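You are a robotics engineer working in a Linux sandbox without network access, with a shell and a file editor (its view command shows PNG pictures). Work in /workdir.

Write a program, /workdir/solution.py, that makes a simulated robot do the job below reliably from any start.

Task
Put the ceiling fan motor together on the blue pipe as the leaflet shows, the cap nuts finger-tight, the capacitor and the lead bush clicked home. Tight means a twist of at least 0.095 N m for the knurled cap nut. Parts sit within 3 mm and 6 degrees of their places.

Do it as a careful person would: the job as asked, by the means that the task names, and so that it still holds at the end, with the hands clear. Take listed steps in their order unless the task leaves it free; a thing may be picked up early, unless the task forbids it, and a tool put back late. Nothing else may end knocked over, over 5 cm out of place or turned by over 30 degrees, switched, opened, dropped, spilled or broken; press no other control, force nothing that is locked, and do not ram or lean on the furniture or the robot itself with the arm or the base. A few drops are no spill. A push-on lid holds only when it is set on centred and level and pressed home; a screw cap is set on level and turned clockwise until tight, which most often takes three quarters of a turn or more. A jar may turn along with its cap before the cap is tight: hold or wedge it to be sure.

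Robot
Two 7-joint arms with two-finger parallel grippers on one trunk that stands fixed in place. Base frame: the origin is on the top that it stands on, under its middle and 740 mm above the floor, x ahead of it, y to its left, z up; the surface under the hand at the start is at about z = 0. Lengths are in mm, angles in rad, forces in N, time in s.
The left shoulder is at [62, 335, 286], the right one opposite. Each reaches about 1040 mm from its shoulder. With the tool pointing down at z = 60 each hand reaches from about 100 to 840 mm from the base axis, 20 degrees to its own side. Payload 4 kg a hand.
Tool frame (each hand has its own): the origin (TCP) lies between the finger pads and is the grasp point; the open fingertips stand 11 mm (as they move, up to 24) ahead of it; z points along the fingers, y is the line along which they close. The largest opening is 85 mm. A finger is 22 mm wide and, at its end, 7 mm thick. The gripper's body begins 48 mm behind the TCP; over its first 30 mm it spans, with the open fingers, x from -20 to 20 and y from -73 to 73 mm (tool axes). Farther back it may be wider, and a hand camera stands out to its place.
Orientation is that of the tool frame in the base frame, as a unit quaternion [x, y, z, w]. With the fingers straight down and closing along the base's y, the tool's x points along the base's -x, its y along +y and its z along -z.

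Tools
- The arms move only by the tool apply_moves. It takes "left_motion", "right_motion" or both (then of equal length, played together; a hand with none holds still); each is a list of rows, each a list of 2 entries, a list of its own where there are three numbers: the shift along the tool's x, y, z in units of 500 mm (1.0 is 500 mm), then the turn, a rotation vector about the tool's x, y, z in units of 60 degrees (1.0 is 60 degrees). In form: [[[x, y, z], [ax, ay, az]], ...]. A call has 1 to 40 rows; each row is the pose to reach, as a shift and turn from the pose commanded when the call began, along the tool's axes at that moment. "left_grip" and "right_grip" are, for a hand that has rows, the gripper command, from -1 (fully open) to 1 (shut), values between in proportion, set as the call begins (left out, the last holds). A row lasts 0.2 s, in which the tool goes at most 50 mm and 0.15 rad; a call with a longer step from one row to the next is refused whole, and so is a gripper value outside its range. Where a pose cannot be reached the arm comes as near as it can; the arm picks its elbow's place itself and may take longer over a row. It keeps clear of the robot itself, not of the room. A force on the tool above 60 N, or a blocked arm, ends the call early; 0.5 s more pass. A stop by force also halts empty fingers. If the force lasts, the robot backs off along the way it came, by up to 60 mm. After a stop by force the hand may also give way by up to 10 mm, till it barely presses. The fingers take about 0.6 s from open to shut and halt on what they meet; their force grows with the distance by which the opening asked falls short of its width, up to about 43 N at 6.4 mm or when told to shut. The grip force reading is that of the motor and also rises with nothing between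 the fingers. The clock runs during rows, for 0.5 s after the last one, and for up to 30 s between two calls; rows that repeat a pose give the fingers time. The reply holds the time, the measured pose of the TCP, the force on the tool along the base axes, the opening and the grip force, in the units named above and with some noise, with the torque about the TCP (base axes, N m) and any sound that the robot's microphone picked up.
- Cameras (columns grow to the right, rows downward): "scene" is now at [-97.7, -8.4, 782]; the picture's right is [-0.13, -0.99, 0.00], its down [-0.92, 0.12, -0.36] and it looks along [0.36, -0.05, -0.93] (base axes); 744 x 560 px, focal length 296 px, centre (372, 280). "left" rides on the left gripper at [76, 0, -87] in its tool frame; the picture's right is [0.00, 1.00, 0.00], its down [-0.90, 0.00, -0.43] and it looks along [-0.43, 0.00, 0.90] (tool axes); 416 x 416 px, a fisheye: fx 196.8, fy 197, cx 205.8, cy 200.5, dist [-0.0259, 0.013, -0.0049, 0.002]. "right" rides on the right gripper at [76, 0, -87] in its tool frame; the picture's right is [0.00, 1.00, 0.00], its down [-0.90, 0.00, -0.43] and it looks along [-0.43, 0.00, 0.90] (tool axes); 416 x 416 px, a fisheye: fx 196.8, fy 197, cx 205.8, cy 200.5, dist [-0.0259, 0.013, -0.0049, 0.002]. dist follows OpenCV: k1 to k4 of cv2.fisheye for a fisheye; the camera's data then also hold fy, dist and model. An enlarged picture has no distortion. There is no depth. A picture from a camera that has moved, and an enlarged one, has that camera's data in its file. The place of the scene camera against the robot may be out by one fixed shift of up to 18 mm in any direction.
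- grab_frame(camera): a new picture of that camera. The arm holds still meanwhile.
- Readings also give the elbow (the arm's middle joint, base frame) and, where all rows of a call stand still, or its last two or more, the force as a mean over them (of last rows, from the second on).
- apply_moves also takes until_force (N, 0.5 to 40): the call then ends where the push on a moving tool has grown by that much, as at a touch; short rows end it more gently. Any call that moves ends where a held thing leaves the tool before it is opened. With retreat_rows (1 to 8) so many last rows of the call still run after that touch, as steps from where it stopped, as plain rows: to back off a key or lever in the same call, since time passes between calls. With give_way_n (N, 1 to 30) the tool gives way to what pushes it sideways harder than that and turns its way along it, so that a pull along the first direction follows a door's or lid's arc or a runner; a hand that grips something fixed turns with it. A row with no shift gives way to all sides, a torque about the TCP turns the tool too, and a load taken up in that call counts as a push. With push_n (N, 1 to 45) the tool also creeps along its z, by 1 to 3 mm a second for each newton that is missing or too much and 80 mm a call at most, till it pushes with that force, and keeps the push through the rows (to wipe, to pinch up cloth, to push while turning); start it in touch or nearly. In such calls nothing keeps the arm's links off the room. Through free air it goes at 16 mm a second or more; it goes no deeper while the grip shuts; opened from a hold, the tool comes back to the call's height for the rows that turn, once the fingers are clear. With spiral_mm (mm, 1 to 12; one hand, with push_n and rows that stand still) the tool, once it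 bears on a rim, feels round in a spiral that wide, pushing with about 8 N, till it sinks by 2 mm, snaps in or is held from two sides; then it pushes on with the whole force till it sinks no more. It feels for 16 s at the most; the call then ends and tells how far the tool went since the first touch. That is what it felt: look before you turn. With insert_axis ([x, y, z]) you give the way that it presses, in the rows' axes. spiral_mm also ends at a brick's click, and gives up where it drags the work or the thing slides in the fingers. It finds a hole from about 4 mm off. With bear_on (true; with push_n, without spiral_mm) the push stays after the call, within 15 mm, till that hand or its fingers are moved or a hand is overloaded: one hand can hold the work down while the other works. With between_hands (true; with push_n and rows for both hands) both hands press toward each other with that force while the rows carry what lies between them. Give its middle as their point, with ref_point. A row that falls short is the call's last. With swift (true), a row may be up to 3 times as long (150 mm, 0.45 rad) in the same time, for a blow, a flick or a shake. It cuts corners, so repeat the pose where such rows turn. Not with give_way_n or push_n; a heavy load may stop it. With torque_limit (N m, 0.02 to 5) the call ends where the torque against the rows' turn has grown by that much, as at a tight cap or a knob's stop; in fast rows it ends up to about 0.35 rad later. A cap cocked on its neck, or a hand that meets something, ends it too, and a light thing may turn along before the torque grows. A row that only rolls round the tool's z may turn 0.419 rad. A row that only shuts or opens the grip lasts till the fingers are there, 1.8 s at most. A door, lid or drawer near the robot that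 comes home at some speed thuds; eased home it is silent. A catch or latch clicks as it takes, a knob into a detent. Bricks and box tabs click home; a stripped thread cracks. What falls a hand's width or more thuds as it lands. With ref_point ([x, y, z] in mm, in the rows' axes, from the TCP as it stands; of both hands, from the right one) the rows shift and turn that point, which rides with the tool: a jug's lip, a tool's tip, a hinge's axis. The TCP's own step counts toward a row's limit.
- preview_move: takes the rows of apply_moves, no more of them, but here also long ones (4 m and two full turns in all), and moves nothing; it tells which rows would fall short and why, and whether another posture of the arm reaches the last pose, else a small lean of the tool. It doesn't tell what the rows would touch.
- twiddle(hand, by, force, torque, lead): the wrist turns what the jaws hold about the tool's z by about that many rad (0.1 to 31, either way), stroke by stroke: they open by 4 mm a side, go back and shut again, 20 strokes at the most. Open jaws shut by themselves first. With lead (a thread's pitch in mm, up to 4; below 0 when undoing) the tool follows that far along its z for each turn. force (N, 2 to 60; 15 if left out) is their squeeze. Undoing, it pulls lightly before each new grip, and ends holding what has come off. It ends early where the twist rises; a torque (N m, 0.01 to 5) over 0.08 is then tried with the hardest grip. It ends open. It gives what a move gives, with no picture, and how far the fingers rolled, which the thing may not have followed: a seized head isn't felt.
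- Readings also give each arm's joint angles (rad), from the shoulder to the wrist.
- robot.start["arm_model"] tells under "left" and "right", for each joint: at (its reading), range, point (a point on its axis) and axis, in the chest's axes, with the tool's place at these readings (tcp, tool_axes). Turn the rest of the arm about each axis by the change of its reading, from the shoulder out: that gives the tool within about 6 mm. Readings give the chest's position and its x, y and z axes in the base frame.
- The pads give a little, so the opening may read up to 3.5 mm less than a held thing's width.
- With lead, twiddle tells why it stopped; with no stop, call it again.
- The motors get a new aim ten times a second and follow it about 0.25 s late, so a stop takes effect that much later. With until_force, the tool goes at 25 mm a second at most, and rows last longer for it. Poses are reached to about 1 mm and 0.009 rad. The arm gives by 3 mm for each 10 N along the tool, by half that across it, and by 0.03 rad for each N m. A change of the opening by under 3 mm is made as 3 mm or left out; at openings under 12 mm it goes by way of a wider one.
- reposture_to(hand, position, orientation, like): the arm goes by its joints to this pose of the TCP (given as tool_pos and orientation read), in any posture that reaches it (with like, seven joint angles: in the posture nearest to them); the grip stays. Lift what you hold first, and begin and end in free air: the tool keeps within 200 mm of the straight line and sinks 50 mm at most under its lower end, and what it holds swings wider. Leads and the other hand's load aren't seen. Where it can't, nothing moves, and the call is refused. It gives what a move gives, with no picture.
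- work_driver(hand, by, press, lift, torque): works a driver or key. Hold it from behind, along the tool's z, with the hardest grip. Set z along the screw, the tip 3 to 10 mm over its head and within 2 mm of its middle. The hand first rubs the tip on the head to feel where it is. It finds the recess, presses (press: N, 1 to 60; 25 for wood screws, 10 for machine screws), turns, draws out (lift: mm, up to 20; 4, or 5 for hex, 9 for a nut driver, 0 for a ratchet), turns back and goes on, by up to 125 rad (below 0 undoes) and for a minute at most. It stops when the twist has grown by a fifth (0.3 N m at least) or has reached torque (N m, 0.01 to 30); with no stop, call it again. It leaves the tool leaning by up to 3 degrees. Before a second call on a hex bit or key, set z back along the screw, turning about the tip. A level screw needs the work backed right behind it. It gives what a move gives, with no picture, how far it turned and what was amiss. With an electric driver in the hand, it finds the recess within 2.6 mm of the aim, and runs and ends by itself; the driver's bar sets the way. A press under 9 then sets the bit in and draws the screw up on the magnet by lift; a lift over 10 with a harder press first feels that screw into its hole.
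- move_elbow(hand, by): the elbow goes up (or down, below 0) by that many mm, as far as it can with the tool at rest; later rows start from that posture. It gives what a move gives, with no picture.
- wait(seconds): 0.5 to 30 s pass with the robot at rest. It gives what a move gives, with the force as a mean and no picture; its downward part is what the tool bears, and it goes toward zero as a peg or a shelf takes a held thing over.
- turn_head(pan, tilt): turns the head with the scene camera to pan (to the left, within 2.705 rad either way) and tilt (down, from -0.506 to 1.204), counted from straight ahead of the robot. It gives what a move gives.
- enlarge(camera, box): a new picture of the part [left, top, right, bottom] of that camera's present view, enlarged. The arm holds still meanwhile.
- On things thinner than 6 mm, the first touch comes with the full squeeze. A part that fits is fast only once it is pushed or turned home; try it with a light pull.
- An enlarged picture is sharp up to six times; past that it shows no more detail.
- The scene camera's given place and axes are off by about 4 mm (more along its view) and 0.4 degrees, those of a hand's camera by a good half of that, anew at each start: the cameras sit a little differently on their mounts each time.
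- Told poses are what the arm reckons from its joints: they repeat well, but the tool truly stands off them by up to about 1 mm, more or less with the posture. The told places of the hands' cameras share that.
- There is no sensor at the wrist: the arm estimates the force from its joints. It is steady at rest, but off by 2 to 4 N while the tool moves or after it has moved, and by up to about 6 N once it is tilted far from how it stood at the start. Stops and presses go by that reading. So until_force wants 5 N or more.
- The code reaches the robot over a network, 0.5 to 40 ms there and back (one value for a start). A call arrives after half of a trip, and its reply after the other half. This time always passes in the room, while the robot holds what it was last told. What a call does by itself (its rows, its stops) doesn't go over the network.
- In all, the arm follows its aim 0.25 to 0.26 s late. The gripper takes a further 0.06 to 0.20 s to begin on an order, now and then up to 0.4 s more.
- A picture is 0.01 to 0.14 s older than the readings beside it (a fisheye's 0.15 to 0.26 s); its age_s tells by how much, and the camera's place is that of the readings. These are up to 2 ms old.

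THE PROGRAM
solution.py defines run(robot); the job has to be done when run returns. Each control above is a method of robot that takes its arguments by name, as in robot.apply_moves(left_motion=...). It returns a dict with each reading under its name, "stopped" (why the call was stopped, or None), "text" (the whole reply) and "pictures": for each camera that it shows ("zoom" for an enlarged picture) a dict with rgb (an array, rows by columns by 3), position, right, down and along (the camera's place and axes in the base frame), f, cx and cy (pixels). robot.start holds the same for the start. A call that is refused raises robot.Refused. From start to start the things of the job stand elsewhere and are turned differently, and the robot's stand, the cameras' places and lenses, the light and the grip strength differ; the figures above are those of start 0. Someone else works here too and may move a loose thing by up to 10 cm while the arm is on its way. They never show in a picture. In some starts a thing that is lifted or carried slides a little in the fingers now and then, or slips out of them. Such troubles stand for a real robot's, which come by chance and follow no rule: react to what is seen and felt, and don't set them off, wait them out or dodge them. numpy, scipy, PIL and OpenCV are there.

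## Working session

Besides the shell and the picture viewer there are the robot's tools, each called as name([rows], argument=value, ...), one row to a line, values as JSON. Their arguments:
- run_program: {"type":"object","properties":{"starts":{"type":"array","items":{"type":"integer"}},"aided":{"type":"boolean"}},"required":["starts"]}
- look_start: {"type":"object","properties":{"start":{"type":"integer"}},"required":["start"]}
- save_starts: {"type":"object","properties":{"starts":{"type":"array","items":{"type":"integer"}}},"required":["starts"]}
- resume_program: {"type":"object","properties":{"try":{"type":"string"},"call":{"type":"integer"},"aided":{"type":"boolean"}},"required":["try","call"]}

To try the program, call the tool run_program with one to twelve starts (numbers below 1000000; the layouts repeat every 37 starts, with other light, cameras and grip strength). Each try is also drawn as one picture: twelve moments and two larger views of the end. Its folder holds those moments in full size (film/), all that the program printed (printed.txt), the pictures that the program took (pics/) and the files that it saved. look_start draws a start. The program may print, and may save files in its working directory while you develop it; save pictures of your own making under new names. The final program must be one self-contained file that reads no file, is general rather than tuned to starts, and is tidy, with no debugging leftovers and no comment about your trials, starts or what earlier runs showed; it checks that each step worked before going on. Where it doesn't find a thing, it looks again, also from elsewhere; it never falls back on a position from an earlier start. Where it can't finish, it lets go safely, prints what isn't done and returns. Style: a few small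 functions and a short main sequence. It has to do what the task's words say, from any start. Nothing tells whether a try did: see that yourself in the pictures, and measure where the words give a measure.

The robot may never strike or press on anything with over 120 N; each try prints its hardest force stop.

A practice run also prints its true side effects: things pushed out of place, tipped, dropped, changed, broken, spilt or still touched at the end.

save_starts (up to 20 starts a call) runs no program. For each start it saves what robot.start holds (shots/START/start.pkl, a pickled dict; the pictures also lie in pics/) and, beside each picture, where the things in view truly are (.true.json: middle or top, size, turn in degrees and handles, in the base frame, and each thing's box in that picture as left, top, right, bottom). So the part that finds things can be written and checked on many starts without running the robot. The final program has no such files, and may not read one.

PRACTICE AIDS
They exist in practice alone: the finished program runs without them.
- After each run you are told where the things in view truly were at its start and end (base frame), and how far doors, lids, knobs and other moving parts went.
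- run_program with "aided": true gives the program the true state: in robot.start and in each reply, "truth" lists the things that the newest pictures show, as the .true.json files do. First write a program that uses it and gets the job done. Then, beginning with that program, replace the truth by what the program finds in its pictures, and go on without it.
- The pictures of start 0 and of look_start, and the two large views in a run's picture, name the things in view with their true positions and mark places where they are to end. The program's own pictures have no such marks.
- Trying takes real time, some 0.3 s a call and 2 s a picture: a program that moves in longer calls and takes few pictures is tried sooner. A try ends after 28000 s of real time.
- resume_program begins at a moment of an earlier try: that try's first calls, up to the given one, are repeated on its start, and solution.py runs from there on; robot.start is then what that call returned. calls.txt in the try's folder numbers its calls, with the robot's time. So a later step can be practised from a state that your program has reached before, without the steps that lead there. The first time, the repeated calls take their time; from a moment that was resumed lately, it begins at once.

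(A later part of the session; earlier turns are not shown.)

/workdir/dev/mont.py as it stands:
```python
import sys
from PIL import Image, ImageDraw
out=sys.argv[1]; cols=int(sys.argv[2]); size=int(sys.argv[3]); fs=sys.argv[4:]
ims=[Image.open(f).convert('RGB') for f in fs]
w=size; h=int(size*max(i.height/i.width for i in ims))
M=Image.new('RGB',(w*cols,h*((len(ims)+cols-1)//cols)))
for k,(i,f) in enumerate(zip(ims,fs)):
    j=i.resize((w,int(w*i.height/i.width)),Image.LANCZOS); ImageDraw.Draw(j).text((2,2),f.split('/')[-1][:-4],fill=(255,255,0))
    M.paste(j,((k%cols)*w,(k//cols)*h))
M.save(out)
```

resume_program(try="009_start18", call=118, aided=true)

```text
start 18: the program ran to its end; ended at 735 s after 141 calls; force stops 0; side effects: none; picture: runs/010_start18/film.png
truly, at the start (base frame, mm): black-sealed bearing middle [394.0, -361.0, 5.0], turned -167.0 degrees; rewound fan stator middle [303.0, -295.0, 59.0], turned -53.0 degrees; brass spacer middle [280.0, -15.0, 5.0], turned 147.0 degrees; blue-sealed bearing middle [495.0, -131.0, 6.0], turned 177.0 degrees; brown top cover middle [440.0, 299.0, 12.0], turned 175.0 degrees; red fibre washer middle [250.0, 395.0, 17.0], turned -101.0 degrees; red fibre washer middle [242.0, 356.0, 17.0], turned -101.0 degrees; red fibre washer middle [235.0, 316.0, 17.0], turned -101.0 degrees; red fibre washer middle [227.0, 277.0, 17.0], turned -101.0 degrees; capacitor clip middle [402.0, -273.0, 8.0], turned -11.0 degrees; knurled cap nut middle [202.0, 218.0, 8.0], turned 76.0 degrees; knurled cap nut middle [254.0, 58.0, 8.0], turned 62.0 degrees; knurled cap nut middle [210.0, 91.0, 8.0], turned 80.0 degrees; knurled cap nut middle [350.0, 437.0, 8.0], turned 145.0 degrees; white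 running capacitor middle [145.0, -31.0, 14.0], turned -111.0 degrees; black lead bush middle [519.0, 100.0, 7.0], turned -7.0 degrees
truly, at the end (base frame, mm): rewound fan stator middle [385.0, 96.0, 104.0], turned -2.0 degrees; brown top cover middle [385.0, 96.0, 95.0], turned -180.0 degrees; red fibre washer middle [250.0, 395.0, 17.0], turned -101.0 degrees; red fibre washer middle [331.0, 148.0, 88.0], turned -46.0 degrees; capacitor clip middle [402.0, -273.0, 8.0], turned -11.0 degrees; knurled cap nut middle [331.0, 42.0, 97.0], turned 31.0 degrees; knurled cap nut middle [331.0, 149.0, 97.0], turned 147.0 degrees; knurled cap nut middle [350.0, 437.0, 8.0], turned 145.0 degrees; white running capacitor middle [145.0, -31.0, 14.0], turned -111.0 degrees; black lead bush middle [519.0, 100.0, 7.0], turned -7.0 degrees; studded rotor housing middle [385.0, 95.0, 68.0], turned -90.0 degrees; washer rest middle [239.0, 336.0, 8.0], turned -101.0 degrees; stator rest middle [425.0, -105.0, 13.0], turned -90.0 degrees; motor leaflet middle [665.0, 59.0, 133.0], turned -86.0 degrees
.99 -3.05] elb [82.9, -54.0, 602.8] F [-0.4, 1.1, -0.3] gap 20.8 
['fingers rolled: 17.628', 'strokes: 6'] [-0.01, -0.12, 0.01]
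twiddle right t 467.9 p [331.4  41.5 117.6] err [0. 0. 0.] [0. 0. 0.] q [ 1.51  0.72  0.91  1.76 -0.66  1.   -3.06] elb [84.0, -50.1, 598.9] F [-1.7, 0.6, -1.2] gap 20.1 
['fingers rolled: 15.708', 'strokes: 6'] [-0.06, -0.35, -0.02]
twiddle right t 515.1 p [332.1  41.5 117.1] err [0. 0. 0.] [0. 0. 0.] q [ 1.    0.57  0.08  1.74 -0.04  0.83 -0.75] elb [189.1, -141.0, 639.0] F [-1.8, -0.7, 0.7] gap 20.1 the twist at the wrist rose to the torque asked for
['fingers rolled: 6.51', 'strokes: 5', 'stopped: the twist at the wrist rose to the torque asked for'] [0.15, -0.31, 0.06]
 meas washer [235.06 315.89  15.02] [0.27 0.81 0.72 0.33]
 meas washer [234.69 316.07  15.52] [0.72 0.43 0.69 0.44]
grasp washer [234.7 316.   37.6] cmd [234.69 316.07  37.71] F [-1.1, -0.9, 0.1] gap 14.3 31.5
 held washer [ 1.19 -0.2  20.17 -0.04] nominal z 22.08 [0.31 0.32 0.48 0.27]
stud [332.05 147.42] [331.49 148.38   0.  ] [(np.float64(0.71875), np.float64(0.08855564168859435))]
 above [333.  146.6 120.6] cmd [333.04 146.72 121.17] F [-1.2, -0.5, -0.2] gap 14.3 30.7
washer foot at 90.7342849589169
 down [332.4 147.3 110.9] cmd [333.04 146.72 110.9 ] F [-0.6, 1.0, 0.4] gap 14.3 30.5
 meas nut [209.39  89.35  -0.33] [1.  0.3]
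 meas nut [208.61  88.65   0.2 ] [1.   0.12]
grasp nut [208.5  88.7  26.7] cmd [208.61  88.65  26.4 ] F [-1.5, -1.2, 0.5] gap 12.7 30.4
 above [332.3 147.6 127.7] cmd [332.05 147.42 127.5 ] F [-1.2, 0.5, -3.3] gap 12.7 30.8
nut foot at 95.70081334593296
 down [332.6 147.3 122.2] cmd [332.05 147.42 122.2 ] F [-1.0, 2.0, -0.6] gap 12.4 31.1
twiddle right t 626.2 p [331.4 148.2 119.3] err [0. 0. 0.] [0. 0. 0.] q [ 1.43  0.81  0.69  1.43 -0.54  1.09 -3.  ] elb [109.0, -28.0, 573.9] F [-0.8, -0.2, 0.0] gap 20.1 
['fingers rolled: 17.279', 'strokes: 6'] [0.17, -0.13, 0.04]
twiddle right t 695.4 p [331.4 148.5 117.8] err [0. 0. 0.] [0. 0. 0.] q [ 1.41  0.8   0.65  1.41 -0.5   1.09 -3.04] elb [115.0, -29.1, 575.0] F [-0.7, -1.8, -1.3] gap 20.1 
['fingers rolled: 15.708', 'strokes: 6'] [0.45, -0.16, 0.07]
twiddle right t 733.1 p [331.  148.6 116.9] err [0. 0. 0.] [0. 0. 0.] q [ 1.11  0.74  0.08  1.4  -0.05  0.99 -1.19] elb [192.2, -78.9, 596.9] F [0.7, 0.8, -2.4] gap 20.1 the twist at the wrist rose to the torque asked for
['fingers rolled: 4.974', 'strokes: 4', 'stopped: the twist at the wrist rose to the torque asked for'] [0.02, 0.13, 0.04]
```

```bash
cd /workdir; ls runs; sed 's/elb \[[^]]*\]//' runs/010*/printed.txt | cut -c1-420 | head -40; python3 dev/mont.py /tmp/m0.png 6 280 runs/010*/pics/*zoom.png
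```

```text
002_start0
003_start0
004_start0
005_start12
006_start16
006_start2
007_start0
008_start18
009_start18
010_start18
park right t 195.4 p [ 550.1 -329.4  620. ] err [0.1 0.6 0. ] [ 0.  0. -0.] q [ 0.02 -0.3   0.02  1.82  0.03  0.32 -0.03]  F [-2.8, 0.6, -3.0] gap 60.1 
z 49.5
cal [-0.06  0.87  3.19] [-1.37 -0.99 12.24] [384.24  95.05] [0.78 0.4 ]
studs [45.6] [(np.float64(0.20833333333333334), np.float64(0.24795224341247263)), (np.float64(1.0), np.float64(0.36463937053993917)), (np.float64(1.0), np.float64(0.5763099116415678)), (np.float64(0.875), np.float64(0.5171485888391901))]
cover [439.97 298.64   0.71] 40.73237010799255 [1.   0.36 0.4  0.59 1.   0.26 0.96 0.44 1.   0.32 0.96 0.5 ]
tips at 11.090837489557746
cover [440.1 298.6  34.1] cmd [439.97 298.64  34.52] F [-0.8, 2.6, 0.7] gap 45.0 30.5
lifted [439.5 299.  219.3] cmd [439.97 298.64 220.  ] F [-0.7, -0.4, -4.4] gap 45.0 30.9
held cover [-1.08  0.4  32.73] [ 0.02  0.09 45.02] 34.1 [0.82 0.13 0.02 0.66 0.96 0.23 0.79 0.28]
 above [385.6  95.5 182.6] cmd [385.32  95.46 182.73] F [-1.9, 0.5, -2.6] gap 45.0 30.6
cover foot at 84.37132136247803
 down [384.8  95.3 117.1] cmd [385.32  95.46 117.1 ] F [-1.9, -0.5, -3.0] gap 45.0 30.4
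cover flange 86.6
cover dome 93.8
park left t 283.3 p [550.  330.  620.4] err [0.  0.  0.4] [ 0.  0. -0.] q [ 0.   -0.3   0.01  1.82 -0.01  0.32  0.02]  F [-3.6, -0.7, -1.7] gap 0.0 
 meas washer [227.44 276.93  15.02] [0.26 0.82 0.74 0.34]
 meas washer [226.79 276.34  15.39] [0.5  0.43 0.58 0.41]
grasp washer [226.7 276.4  37.3] cmd [226.79 276.34  37.58] F [-1.6, -0.2, -0.7] gap 14.3 31.0
 held washer [ 0.88 -0.23 20.13 -0.05] nominal z 21.91 [0.34 0.53 0.44 0.28]
stud [331.12  41.03] [331.49  41.6    0.  ] [(np.float64(0.59375), np.float64(0.07245775695409623))]
 above [331.8  40.3 120.7] cmd [331.9   40.57 121.13] F [-1.5, 0.9, 0.1] gap 14.3 31.0
washer foot at 90.87208411476799
 down [332.2  40.8 111. ] cmd [331.9   40.57 111.  ] F [-1.7, -0.1, 1.6] gap 14.3 30.9
 meas nut [253.22  56.27  -0.31] [1.   0.34]
 meas nut [252.39  55.61  -0.05] [1.   0.08]
grasp nut [252.7  55.7  26.4] cmd [252.39  55.61  26.15] F [-1.0, 1.7, -1.4] gap 13.3 30.8
 above [330.8  40.7 126.9] cmd [331.12  41.03 127.45] F [-0.4, -1.3, 0.5] gap 13.3 31.0
nut foot at 97.35281203621608
 down [331.4  41.  123.8] cmd [331.12  41.03 123.8 ] F [-4.1, -1.3, 1.0] gap 13.3 30.8
twiddle right t 398.2 p [331.4  41.5 119.9] err [0. 0. 0.] [0. 0. 0.] q [ 1.52  0.71  0.91  1.77 -0.65  0.99 -3.05]  F [-0.4, 1.1, -0.3] gap 20.8 
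['fingers rolled: 17.628', 'strokes: 6'] [-0.01, -0.12, 0.01]
twiddle right t 467.9 p [331.4  41.5 117.6] err [0. 0. 0.] [0. 0. 0.] q [ 1.51  0.72  0.91  1.76 -0.66  1.   -3.06]  F [-1.7, 0.6, -1.2] gap 20.1 
['fingers rolled: 15.708', 'strokes: 6'] [-0.06, -0.35, -0.02]
twiddle right t 515.1 p [332.1  41.5 117.1] err [0. 0. 0.] [0. 0. 0.] q [ 1.    0.57  0.08  1.74 -0.04  0.83 -0.75]  F [-1.8, -0.7, 0.7] gap 20.1 the twist at the wrist rose to the torque asked for
['fingers rolled: 6.51', 'strokes: 5', 'stopped: the twist at the wrist rose to the torque asked for'] [0.15, -0.31, 0.06]
 meas washer [235.06 315.89  15.02] [0.27 0.81 0.72 0.33]
 meas washer [234.69 316.07  15.52] [0.72 0.43 0.69 0.44]
grasp washer [234.7 316.   37.6] cmd [234.69 316.07  37.71] F [-1.1, -0.9, 0.1] gap 14.3 31.5
 held washer [ 1.19 -0.2  20.17 -0.04] nominal z 22.08 [0.31 0.32 0.48 0.27]
stud [332.05 147.42] [331.49 148.38   0.  ] [(np.float64(0.71875), np.float64(0.08855564168859435))]
```

View /tmp/m0.png

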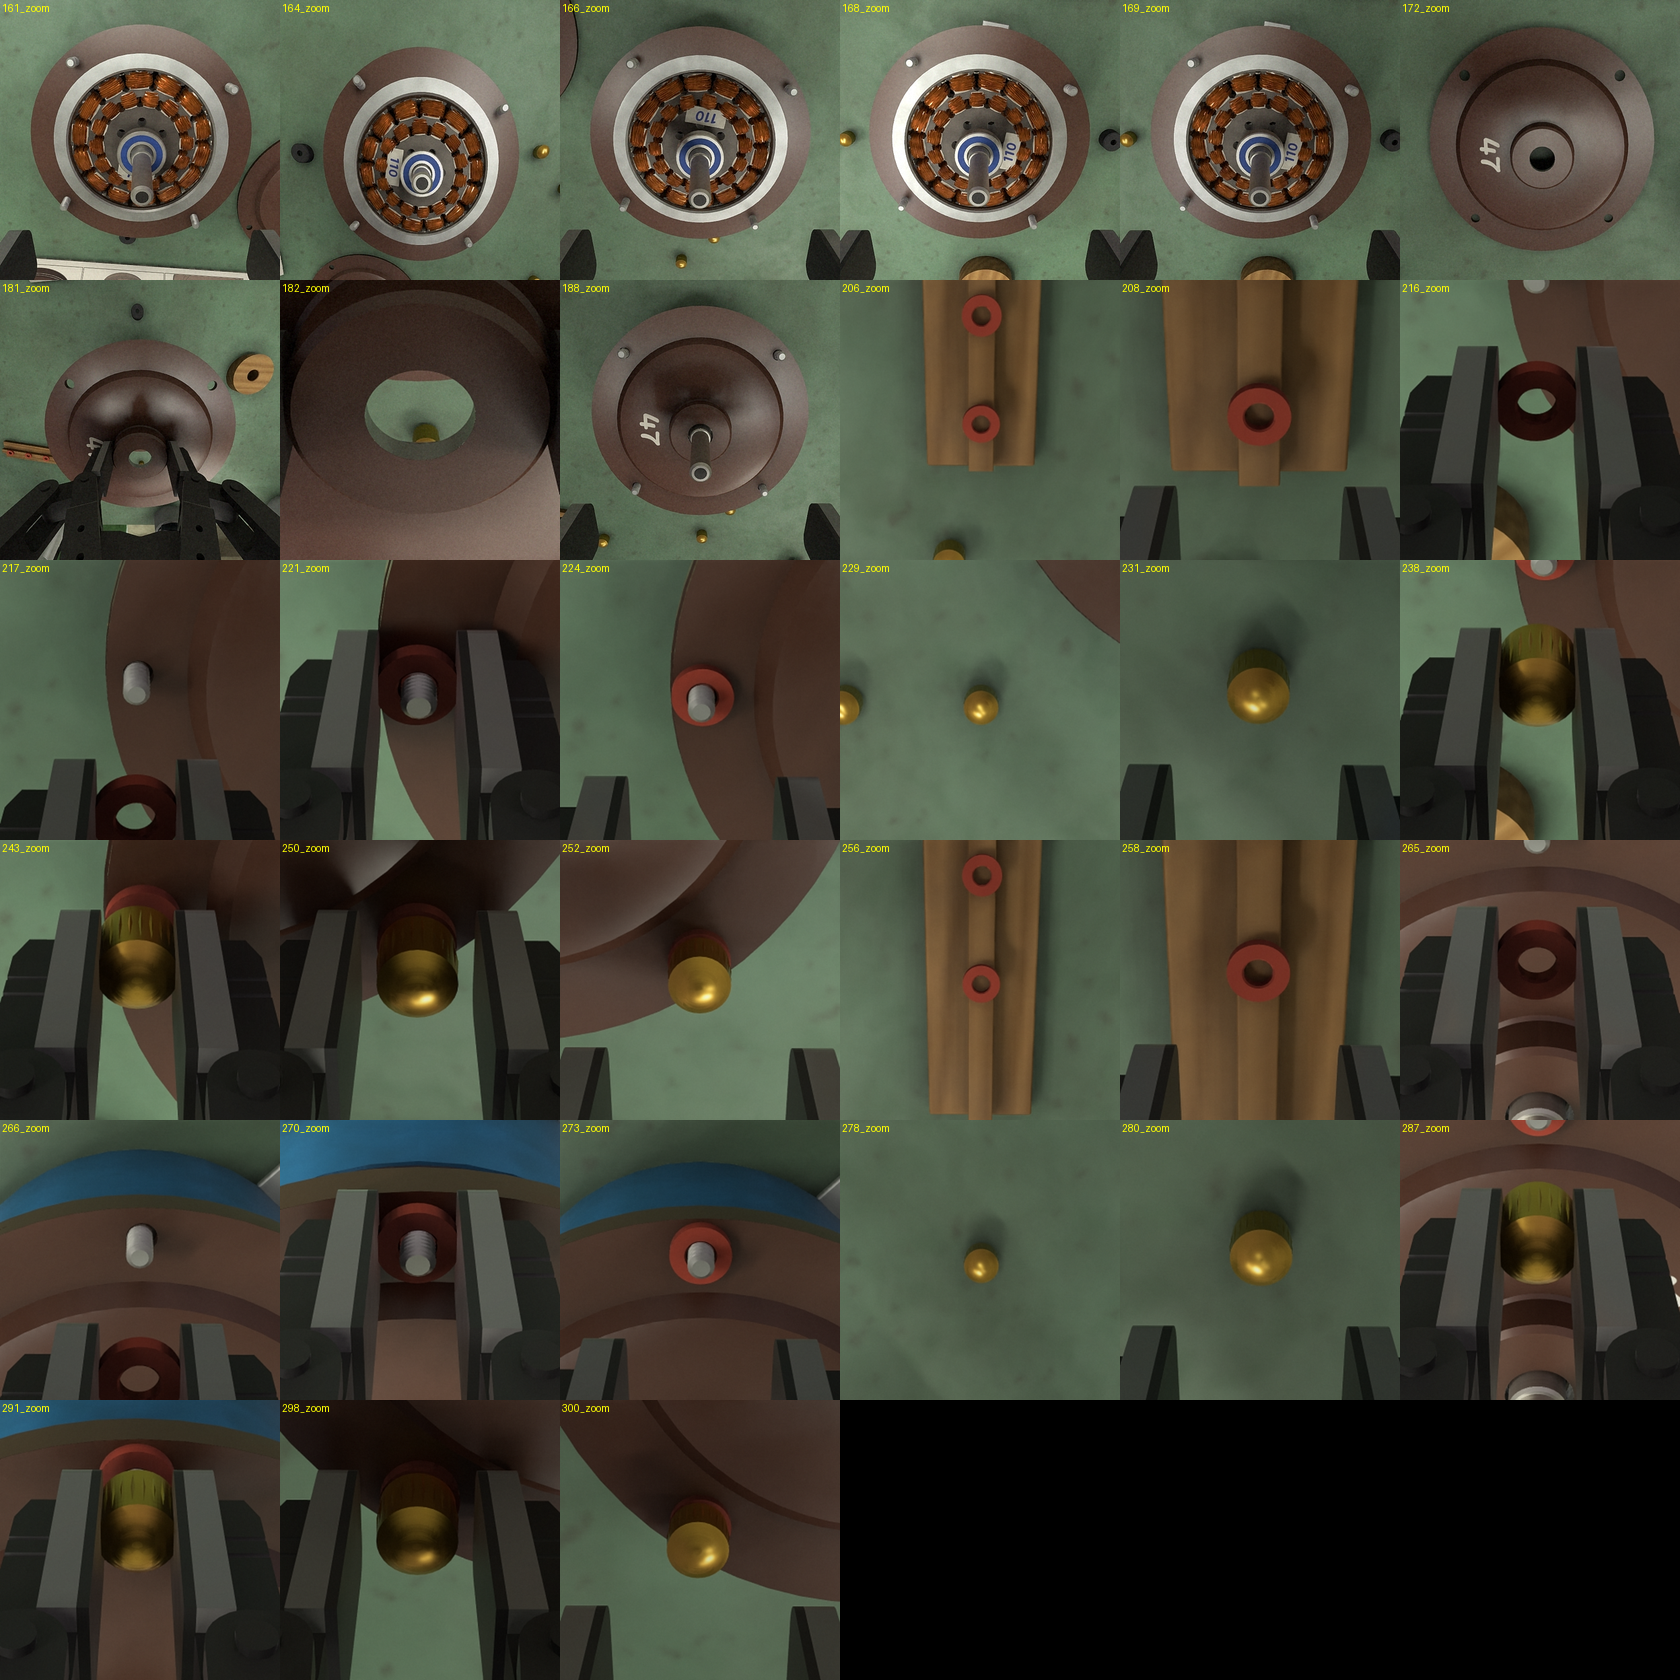

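```bash
cd /workdir && ls -la . dev runs && cat dev/base1.py dev/base2.py
```

```text
.:
total 48
drwxr-xr-x  7 agent agent  4096 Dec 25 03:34 .
drwxr-xr-x 22 root  root   4096 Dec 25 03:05 ..
drwxr-xr-x  2 agent agent  4096 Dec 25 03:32 dev
drwxr-xr-x  2 agent agent  4096 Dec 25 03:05 pics
drwxr-xr-x 12 agent agent  4096 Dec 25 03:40 runs
drwxr-xr-x 22 agent agent  4096 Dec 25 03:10 shots
-rw-r--r--  1 agent agent 16471 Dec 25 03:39 solution.py
drwxr-xr-x  3 agent agent  4096 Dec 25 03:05 start0

dev:
total 52
drwxr-xr-x 2 agent agent  4096 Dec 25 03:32 .
drwxr-xr-x 7 agent agent  4096 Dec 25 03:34 ..
-rw-r--r-- 1 agent agent  1689 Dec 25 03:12 base0.py
-rw-r--r-- 1 agent agent  4090 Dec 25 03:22 base1.py
-rw-r--r-- 1 agent agent   857 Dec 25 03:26 base2.py
-rw-r--r-- 1 agent agent 12777 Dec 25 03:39 exp_all.py
-rw-r--r-- 1 agent agent  3950 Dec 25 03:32 exp_lib.py
-rw-r--r-- 1 agent agent   500 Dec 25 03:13 mont.py
-rw-r--r-- 1 agent agent   240 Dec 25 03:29 util.py
-rw-r--r-- 1 agent agent  2661 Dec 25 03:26 vis1.py

runs:
total 48
drwxr-xr-x 12 agent agent 4096 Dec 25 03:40 .
drwxr-xr-x  7 agent agent 4096 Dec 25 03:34 ..
drwxr-xr-x  4 agent agent 4096 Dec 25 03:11 002_start0
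drwxr-xr-x  4 agent agent 4096 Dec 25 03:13 003_start0
drwxr-xr-x  4 agent agent 4096 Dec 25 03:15 004_start0
drwxr-xr-x  4 agent agent 4096 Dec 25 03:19 005_start12
drwxr-xr-x  4 agent agent 4096 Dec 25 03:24 006_start16
drwxr-xr-x  4 agent agent 4096 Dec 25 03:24 006_start2
drwxr-xr-x  4 agent agent 4096 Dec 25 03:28 007_start0
drwxr-xr-x  4 agent agent 4096 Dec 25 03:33 008_start18
drwxr-xr-x  4 agent agent 4096 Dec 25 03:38 009_start18
drwxr-xr-x  4 agent agent 4096 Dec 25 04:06 010_start18
import numpy as np, cv2, json
from scipy.spatial.transform import Rotation as Rot
UP=np.array([0.,0.,1.])
WRIST=309.5
def rz(a): return Rot.from_rotvec([0,0,a]).as_matrix()
def wrap(a): return (a+np.pi)%(2*np.pi)-np.pi
def frame(yaw,lean=0.):
    x=np.array([np.cos(lean),0,np.sin(lean)]); z=np.array([np.sin(lean),0,-np.cos(lean)])
    return rz(yaw)@np.column_stack([x,np.cross(z,x),z])
def arc(a,b):
    c=np.cross(a,b); s=np.linalg.norm(c)
    return c/max(s,1e-12)*np.arctan2(s,a@b)
def project(cam, P):
    d=np.asarray(P,float)-cam['position']
    x,y,z=d@cam['right'],d@cam['down'],d@cam['along']
    if cam.get('model')=='fisheye':
        r=np.hypot(x,y); t=np.arctan2(r,z); k=cam['dist']
        s=t*(1+k[0]*t**2+k[1]*t**4+k[2]*t**6+k[3]*t**8)/np.maximum(r,1e-9)
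        return np.stack([cam['cx']+cam['f']*x*s,cam['cy']+cam['fy']*y*s],-1)
    return np.stack([cam['cx']+cam['f']*x/z,cam['cy']+cam.get('fy',cam['f'])*y/z],-1)
TRUTH={}
def note(r):
    for t in r.get('truth') or []:
        TRUTH[t['name']+str(t['centre'])]=t
class Arm:
    def __init__(s,robot,name):
        s.robot,s.name=robot,name; s.r=robot.start; s.lens=robot.start['pictures'][name]
        s.shoulder=np.array([60,330. if name=='left' else -330.,286])
        s.p,s.R=s.pose()
        s.cam_t=s.R.T@(s.lens['position']-s.p); s.cam_R=np.array([s.lens[k] for k in('right','down','along')])@s.R
    def get(s,k): return s.r[s.name+'_'+k]
    def pose(s): return np.array(s.get('tool_pos')),Rot.from_quat(s.get('orientation')).as_matrix()
    def rows(s,poses):
        return [[list(s.R.T@(p-s.p)/500),list(Rot.from_matrix(s.R.T@R).as_rotvec()*3/np.pi)] for p,R in poses]
    def play(s,poses,gap=None,**k):
        if gap is not None: k[s.name+'_grip']=float(np.clip(1-gap/42.5,-1,1))
        for i in range(0,len(poses),40):
            part=poses[i:i+40]
            s.r=s.robot.apply_moves(**{s.name+'_motion':s.rows(part)},**k)
            s.p,s.R=part[-1]
            if s.r['stopped'] or 'push_n' in k:
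                s.p,s.R=s.pose(); break
        return s.r
    def line(s,p,R=None,step=40,hold=0):
        R=s.R if R is None else R; p=np.array(p,float)
        w=Rot.from_matrix(R@s.R.T).as_rotvec()
        n=int(max(np.linalg.norm(p-s.p)/step,np.linalg.norm(w)/0.14))+1
        return [(s.p+(p-s.p)*t,Rot.from_rotvec(w*t).as_matrix()@s.R) for t in np.arange(1,n+1)/n]+[(p,R)]*hold
    def move(s,p,R=None,step=40,hold=0,**k): return s.play(s.line(p,R,step,hold),**k)
    def polar(s,p,R):
        w=p-WRIST*R[:,2]-s.shoulder; az=np.arctan2(w[1],w[0]); L=rz(-az)@R
        tilt=arc(-UP,L[:,2]); x=Rot.from_rotvec(-tilt).apply(L[:,0])
        return np.array([np.hypot(*w[:2]),az,p[2],tilt[0],tilt[1],np.arctan2(x[1],x[0])])
    def unpolar(s,q):
        R=rz(q[1])@Rot.from_rotvec([q[3],q[4],0]).as_matrix()@frame(q[5])
        p=s.shoulder+rz(q[1])@[q[0],0,0]+WRIST*R[:,2]; p[2]=q[2]
        return p,R
    def sweep(s,p,R,hold=0):
        a,b=s.polar(s.p,s.R),s.polar(np.array(p,float),R)
        for n in range(1,200):
            P=[s.unpolar(a+(b-a)*t) for t in np.arange(n+1)/n]
            if all(np.linalg.norm(u[0]-v[0])<45 and Rot.from_matrix(u[1].T@v[1]).magnitude()<0.145 for u,v in zip(P,P[1:])): break
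        return P[1:]+P[-1:]*hold
    def swing(s,p,R,hold=0,**k): return s.play(s.sweep(p,R,hold),**k)
    def azimuth(s,p): return np.arctan2(p[1]-s.shoulder[1],p[0]-s.shoulder[0])
    def zoom(s,P,mm):
        p,R=s.pose(); A=s.cam_R@R.T
        cam=dict(s.lens,position=p+R@s.cam_t,right=A[0],down=A[1],along=A[2])
        u,v=project(cam,P); half=max(34.7,197*mm/np.linalg.norm(cam['position']-P))
        r=s.robot.enlarge(camera=s.name,box=[float(max(0,u-half)),float(max(0,v-half)),float(min(416,u+half)),float(min(416,v+half))]); note(r)
        return r['pictures']['zoom']
    def log(s,tag=''):
        p,R=s.pose()
        print(tag,s.name,'t',s.r['time'],'p',p,'err',np.round(p-s.p,2),np.round(Rot.from_matrix(R@s.R.T).as_rotvec(),3),'q',np.round(s.get('joint angles'),2),'elb',s.get('elbow'),'F',s.get('ft_force'),'gap',s.get('finger_gap'),s.r['stopped'] or '')
def ry(a): return Rot.from_rotvec([0,a,0]).as_matrix()
UPPER,FORE=420.8,314.4
def posture(arm,p,R):
    w=p-WRIST*R[:,2]-arm.shoulder; d=np.linalg.norm(w)
    if not 250<d<730: return None
    az=np.arctan2(w[1],w[0])
    q2=np.arccos(w[2]/d)-np.arccos((UPPER**2+d*d-FORE**2)/(2*UPPER*d))
    q4=np.arccos((d*d-UPPER**2-FORE**2)/(2*UPPER*FORE))
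    M=(rz(az)@ry(q2+q4)).T@R@rz(np.pi)
    s=1 if M[0,2]>=0 else -1
    q5=np.arctan2(s*M[1,2],s*M[0,2]); q6=s*np.arccos(np.clip(M[2,2],-1,1)); q7=np.arctan2(s*M[2,1],-s*M[2,0])
    return np.array([az,q2,0,q4,q5,q6,q7])
def jump(arm,p,R,**k):
    p=np.array(p,float)
    q=posture(arm,p,R)*([-1,1,1,1,1,1,1] if arm.name=='left' else [1,1,-1,1,-1,1,-1])
    arm.r=arm.robot.reposture_to(hand=arm.name,position=list(p),orientation=list(Rot.from_matrix(R).as_quat()),like=list(q))
    arm.p,arm.R=p,R
    return q
```

```bash
cd /workdir && cat dev/vis1.py dev/exp_lib.py; cat dev/util.py dev/mont.py
```

```text
import numpy as np, cv2
from scipy.spatial.transform import Rotation as Rot
from scipy.ndimage import gaussian_filter1d
from base1 import project, UP, rz
def sample(cam,uv):
    uv=(uv-0.5).astype(np.float32)
    return cv2.remap(cam['rgb'].astype(np.float32),uv[...,0],uv[...,1],cv2.INTER_LINEAR,borderValue=(np.nan,)*3)
def plan(cam,c,half,res):
    g=np.arange(-half,half+res/2,res)
    P=np.asarray(c,float)+np.stack([*np.meshgrid(g,g,indexing='ij'),np.zeros((len(g),len(g)))],-1)
    return sample(cam,project(cam,P))
def circle(c,r,axis=UP,n=90):
    u=np.cross(axis,[0.13,0.99,0.05]); u/=np.linalg.norm(u); v=np.cross(axis,u)
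    a=np.arange(n)*2*np.pi/n; d=np.cos(a)[:,None]*u+np.sin(a)[:,None]*v
    return c+r*d,np.cross(d,axis)*0+d,np.cross(axis,d)
def corrected(cam,e):
    A=np.array([cam['right'],cam['down'],cam['along']]); B=Rot.from_rotvec(e[3:]).as_matrix()@A
    return dict(cam,position=cam['position']+A.T@e[:3],right=B[0],down=B[1],along=B[2])
def find_edges(cam,P,D,T,reach,pol=None):
    uv=project(cam,P); t=project(cam,P+T*0.1)-uv; n=np.stack([t[:,1],-t[:,0]],1); n/=np.linalg.norm(n,axis=1,keepdims=True)
    o=((project(cam,P+D*0.1)-uv)*n).sum(1); n*=np.sign(o)[:,None]
    s=np.arange(-reach-3,reach+3.1,0.5)
    tt=np.stack([-n[:,1],n[:,0]],1)
    prof=np.mean([sample(cam,uv[:,None]+n[:,None]*s[None,:,None]+k*tt[:,None]) for k in(-1,0,1)],0)
    g=gaussian_filter1d(prof,2,axis=1,order=1,mode='nearest')
    sc=np.linalg.norm(g,axis=2) if pol is None else -(g@np.array(pol,float))
    sc=np.nan_to_num(sc); i=6+np.argmax(sc[:,6:-6],1); k=np.arange(len(i))
    a,b,c=sc[k,i-1],sc[k,i],sc[k,i+1]
    ok=(b>=a)&(b>=c)&(b>0.7)
    off=s[i]+0.5*np.clip(0.5*(a-c)/np.minimum(a-2*b+c,-1e-6),-1,1)
    return uv+n*off[:,None],n,ok*1.0
def fit(model,x0,prior,reaches):
    x=np.array(x0,float); x0=x.copy(); prior=np.array(prior,float)
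    for reach in reaches:
        E=[find_edges(cam,P,D,T,reach,pol) for cam,P,D,T,pol in model(x)]
        def res(x): return np.concatenate([((project(m[0],m[1])-e)*n).sum(1) for m,(e,n,ok) in zip(model(x),E)])
        ok=np.concatenate([e[2] for e in E]); r=res(x)
        J=np.stack([(res(x+np.eye(len(x))[i]*prior[i]*1e-3)-r)/1e-3 for i in range(len(x))],1)
        d=np.zeros(len(x))
        for s in np.geomspace(max(reach/2,0.5),0.4,6):
            w=ok/(1+((r+J@d)/s)**2)**2/0.5**2
            d=np.linalg.solve(J.T@(w[:,None]*J)+np.eye(len(x)),-J.T@(w*r)-(x-x0)/prior)
        x+=d*prior
    r=res(x); good=(ok>0)&(abs(r)<1)
    i=np.cumsum([0]+[len(e[2]) for e in E])
    return x,[(good[a:b].mean(),np.sqrt(np.mean(r[a:b][good[a:b]]**2)) if good[a:b].any() else 0) for a,b in zip(i,i[1:])]
from scipy.ndimage import gaussian_filter1d
import pickle
np.set_printoptions(precision=2,suppress=True,linewidth=200)
def tip(g): return 24.2-56+np.sqrt(56**2-(g/2-6.2)**2)
def play(s,poses,gap=None,**k):
    if gap is not None: k[s.name+'_grip']=float(np.clip(1-gap/42.5,-1,1))
    for i in range(0,len(poses),40):
        part=poses[i:i+40]; p0=s.p
        s.r=s.robot.apply_moves(**{s.name+'_motion':s.rows(part)},**k)
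        s.p,s.R=part[-1]; p,R=s.pose()
        extra=s.r['text'].split('head pan')[1].split('\n')[1:]
        if extra: print('    >>',extra)
        if s.r['stopped'] and 'on the row' in s.r['stopped']:
            d=(s.p-p0)/np.linalg.norm(s.p-p0); s.p=p0+d*((p-p0)@d); break
        if s.r['stopped'] or 'push_n' in k or np.linalg.norm(p-s.p)>4:
            s.p,s.R=p,R; break
    return s.r
Arm.play=play
def short(a,tag): print(tag,a.pose()[0],'cmd',a.p,'F',a.get('ft_force'),'gap',a.get('finger_gap'),a.get('gripper_force'))
Arm.err=np.zeros(6)
def see(a,P,mm): return corrected(a.zoom(P,mm),a.err)
def in_tool(a,P,mm):
    p,R=a.pose(); raw=a.zoom(p+R@np.array(P,float),mm)
    v=dict(raw,position=a.cam_t,right=a.cam_R[0],down=a.cam_R[1],along=a.cam_R[2])
    return corrected(v,a.err)
W=(.3,.3,.3); K=(-.3,-.3,-.3)
RINGS={'black':[(8.8,10,W),(13.2,10,K)],'blue':[(10.3,11,(.5,.5,0)),(14.7,11,(-.5,-.5,0))],'spacer':[(11,9,(1,0,-.5)),(8.3,9,(-.6,-.4,0))],
 'washer':[(7,3,(1,-1.5,0)),(3.3,3,(-1,1.5,0))],'bush':[(3,14,None),(10,12,(0,-1,0))],'nut':[(7,7,(1,0,-1))],'cover':[(83,3,(1,-1,0)),(8.2,24,K)],
 'collar':[(10.5,16,W),(6.7,16,K)],'housing':[(83,33,(1,-1,0)),(66,33,(0,.5,.5)),(21.05,0,W)],'shaft':[(3.6,0,K)]}
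def rings(v,kind,c,axis=UP): return [(v,*circle(c+axis*z,r,axis),pol) for r,z,pol in RINGS[kind]]
def meas(a,kind,c,mm=30,prior=(2,2,.3)):
    c=np.array(c,float); v=see(a,c+UP*RINGS[kind][0][1],mm)
    x,q=fit(lambda x:rings(v,kind,x),c,prior,[10,6,4,2,2]); print(' meas',kind,x,np.array(q).ravel()); return x
def held(a,kind,z,mm=22):
    v=in_tool(a,[0,0,z-RINGS[kind][0][1]],mm)
    x,q=fit(lambda x:rings(v,kind,x[:3],Rot.from_rotvec([0,x[3],0]).apply(-UP)),[0,0,z,0],[1,1,1,.02],[12,8,4,2,2]); print(' held',kind,x,'nominal z %.2f'%z,np.array(q).ravel()); return x
def calibrate(a,H):
    H=np.array([H[0],H[1],52.]); az=a.azimuth(H); V=[]
    for tw,off,z in((-2.36,0,215),(-.79,-70,170),(.79,0,130),(2.36,0,215)):
        R=frame(az+tw); jump(a,np.array([H[0],H[1],z])+R[:,0]*off,R); V.append(a.zoom(H+[0,0,33],92))
    def model(x): return sum([rings(corrected(v,x[:6]),'housing',np.array([x[6],x[7],H[2]])) for v in V],[])
    x,q=fit(model,[0]*6+[*H[:2]],[2,2,2,.005,.005,.005,2,2],[10,8,5,3,2,2])
    jump(a,[x[6],x[7],140],frame(az+1)); a.move(a.p,gap=0,hold=3)
    for off,tag in((0,'floor'),(19,'seat rim'),(60,'flange')):
        P=np.array([x[6],x[7],0])+a.R[:,0]*off
        a.move(P+[0,0,125]); a.move(P+[0,0,80 if off<30 else 115]); a.move(P+[0,0,55],step=2,until_force=6); print(tag,a.pose()[0][2]-24.2); a.move(P+[0,0,140])
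    H[2]=a.z=a.pose()[0][2]*0+51
    x,q=fit(model,x,[2,2,2,.005,.005,.005,2,2],[5,3,2,2])
    a.err=x[:6]; print('cal',x[:3],x[3:6]*1e3,x[6:],np.mean(q,0)); return np.array([x[6],x[7],0])
def pick(a,kind,c,dia,grip,yaw,measure=True):
    c=np.array(c,float); R=frame(yaw)
    a.move([*a.p[:2],215]); jump(a,[c[0],c[1],215],R); a.move(a.p,gap=dia+14,hold=1)
    if measure: c=meas(a,kind,c,max(40,dia*2.2))
    a.move([c[0],c[1],c[2]+grip+tip(dia)+50],hold=1)
    if measure: c=meas(a,kind,c,max(25,dia*2.2))
    a.move([c[0],c[1],c[2]+grip+tip(dia)+10]); a.move([c[0],c[1],c[2]+grip+tip(dia)],step=4,until_force=8)
    a.move(a.p,gap=0,hold=3); short(a,'grasp '+kind); z=a.pose()[0][2]-c[2]
    a.move([c[0],c[1],215]); return z
def truth(name): return [np.array(t['centre']) for t in TRUTH.values() if name in t['name']]
def park(a):
    sg=np.sign(a.shoulder[1]); jump(a,[330,330*sg,300],frame(0)); jump(a,[550,330*sg,620],frame(0,1.3)); a.log('park')
import json, numpy as np
from PIL import Image
def load(path):
    c=json.load(open(path+'.json'))
    for k in('position','right','down','along'): c[k]=np.array(c[k])
    c['rgb']=np.array(Image.open(path+'.png').convert('RGB')); return c
import sys
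from PIL import Image, ImageDraw
out=sys.argv[1]; cols=int(sys.argv[2]); size=int(sys.argv[3]); fs=sys.argv[4:]
ims=[Image.open(f).convert('RGB') for f in fs]
w=size; h=int(size*max(i.height/i.width for i in ims))
M=Image.new('RGB',(w*cols,h*((len(ims)+cols-1)//cols)))
for k,(i,f) in enumerate(zip(ims,fs)):
    j=i.resize((w,int(w*i.height/i.width)),Image.LANCZOS); ImageDraw.Draw(j).text((2,2),f.split('/')[-1][:-4],fill=(255,255,0))
    M.paste(j,((k%cols)*w,(k//cols)*h))
M.save(out)
```

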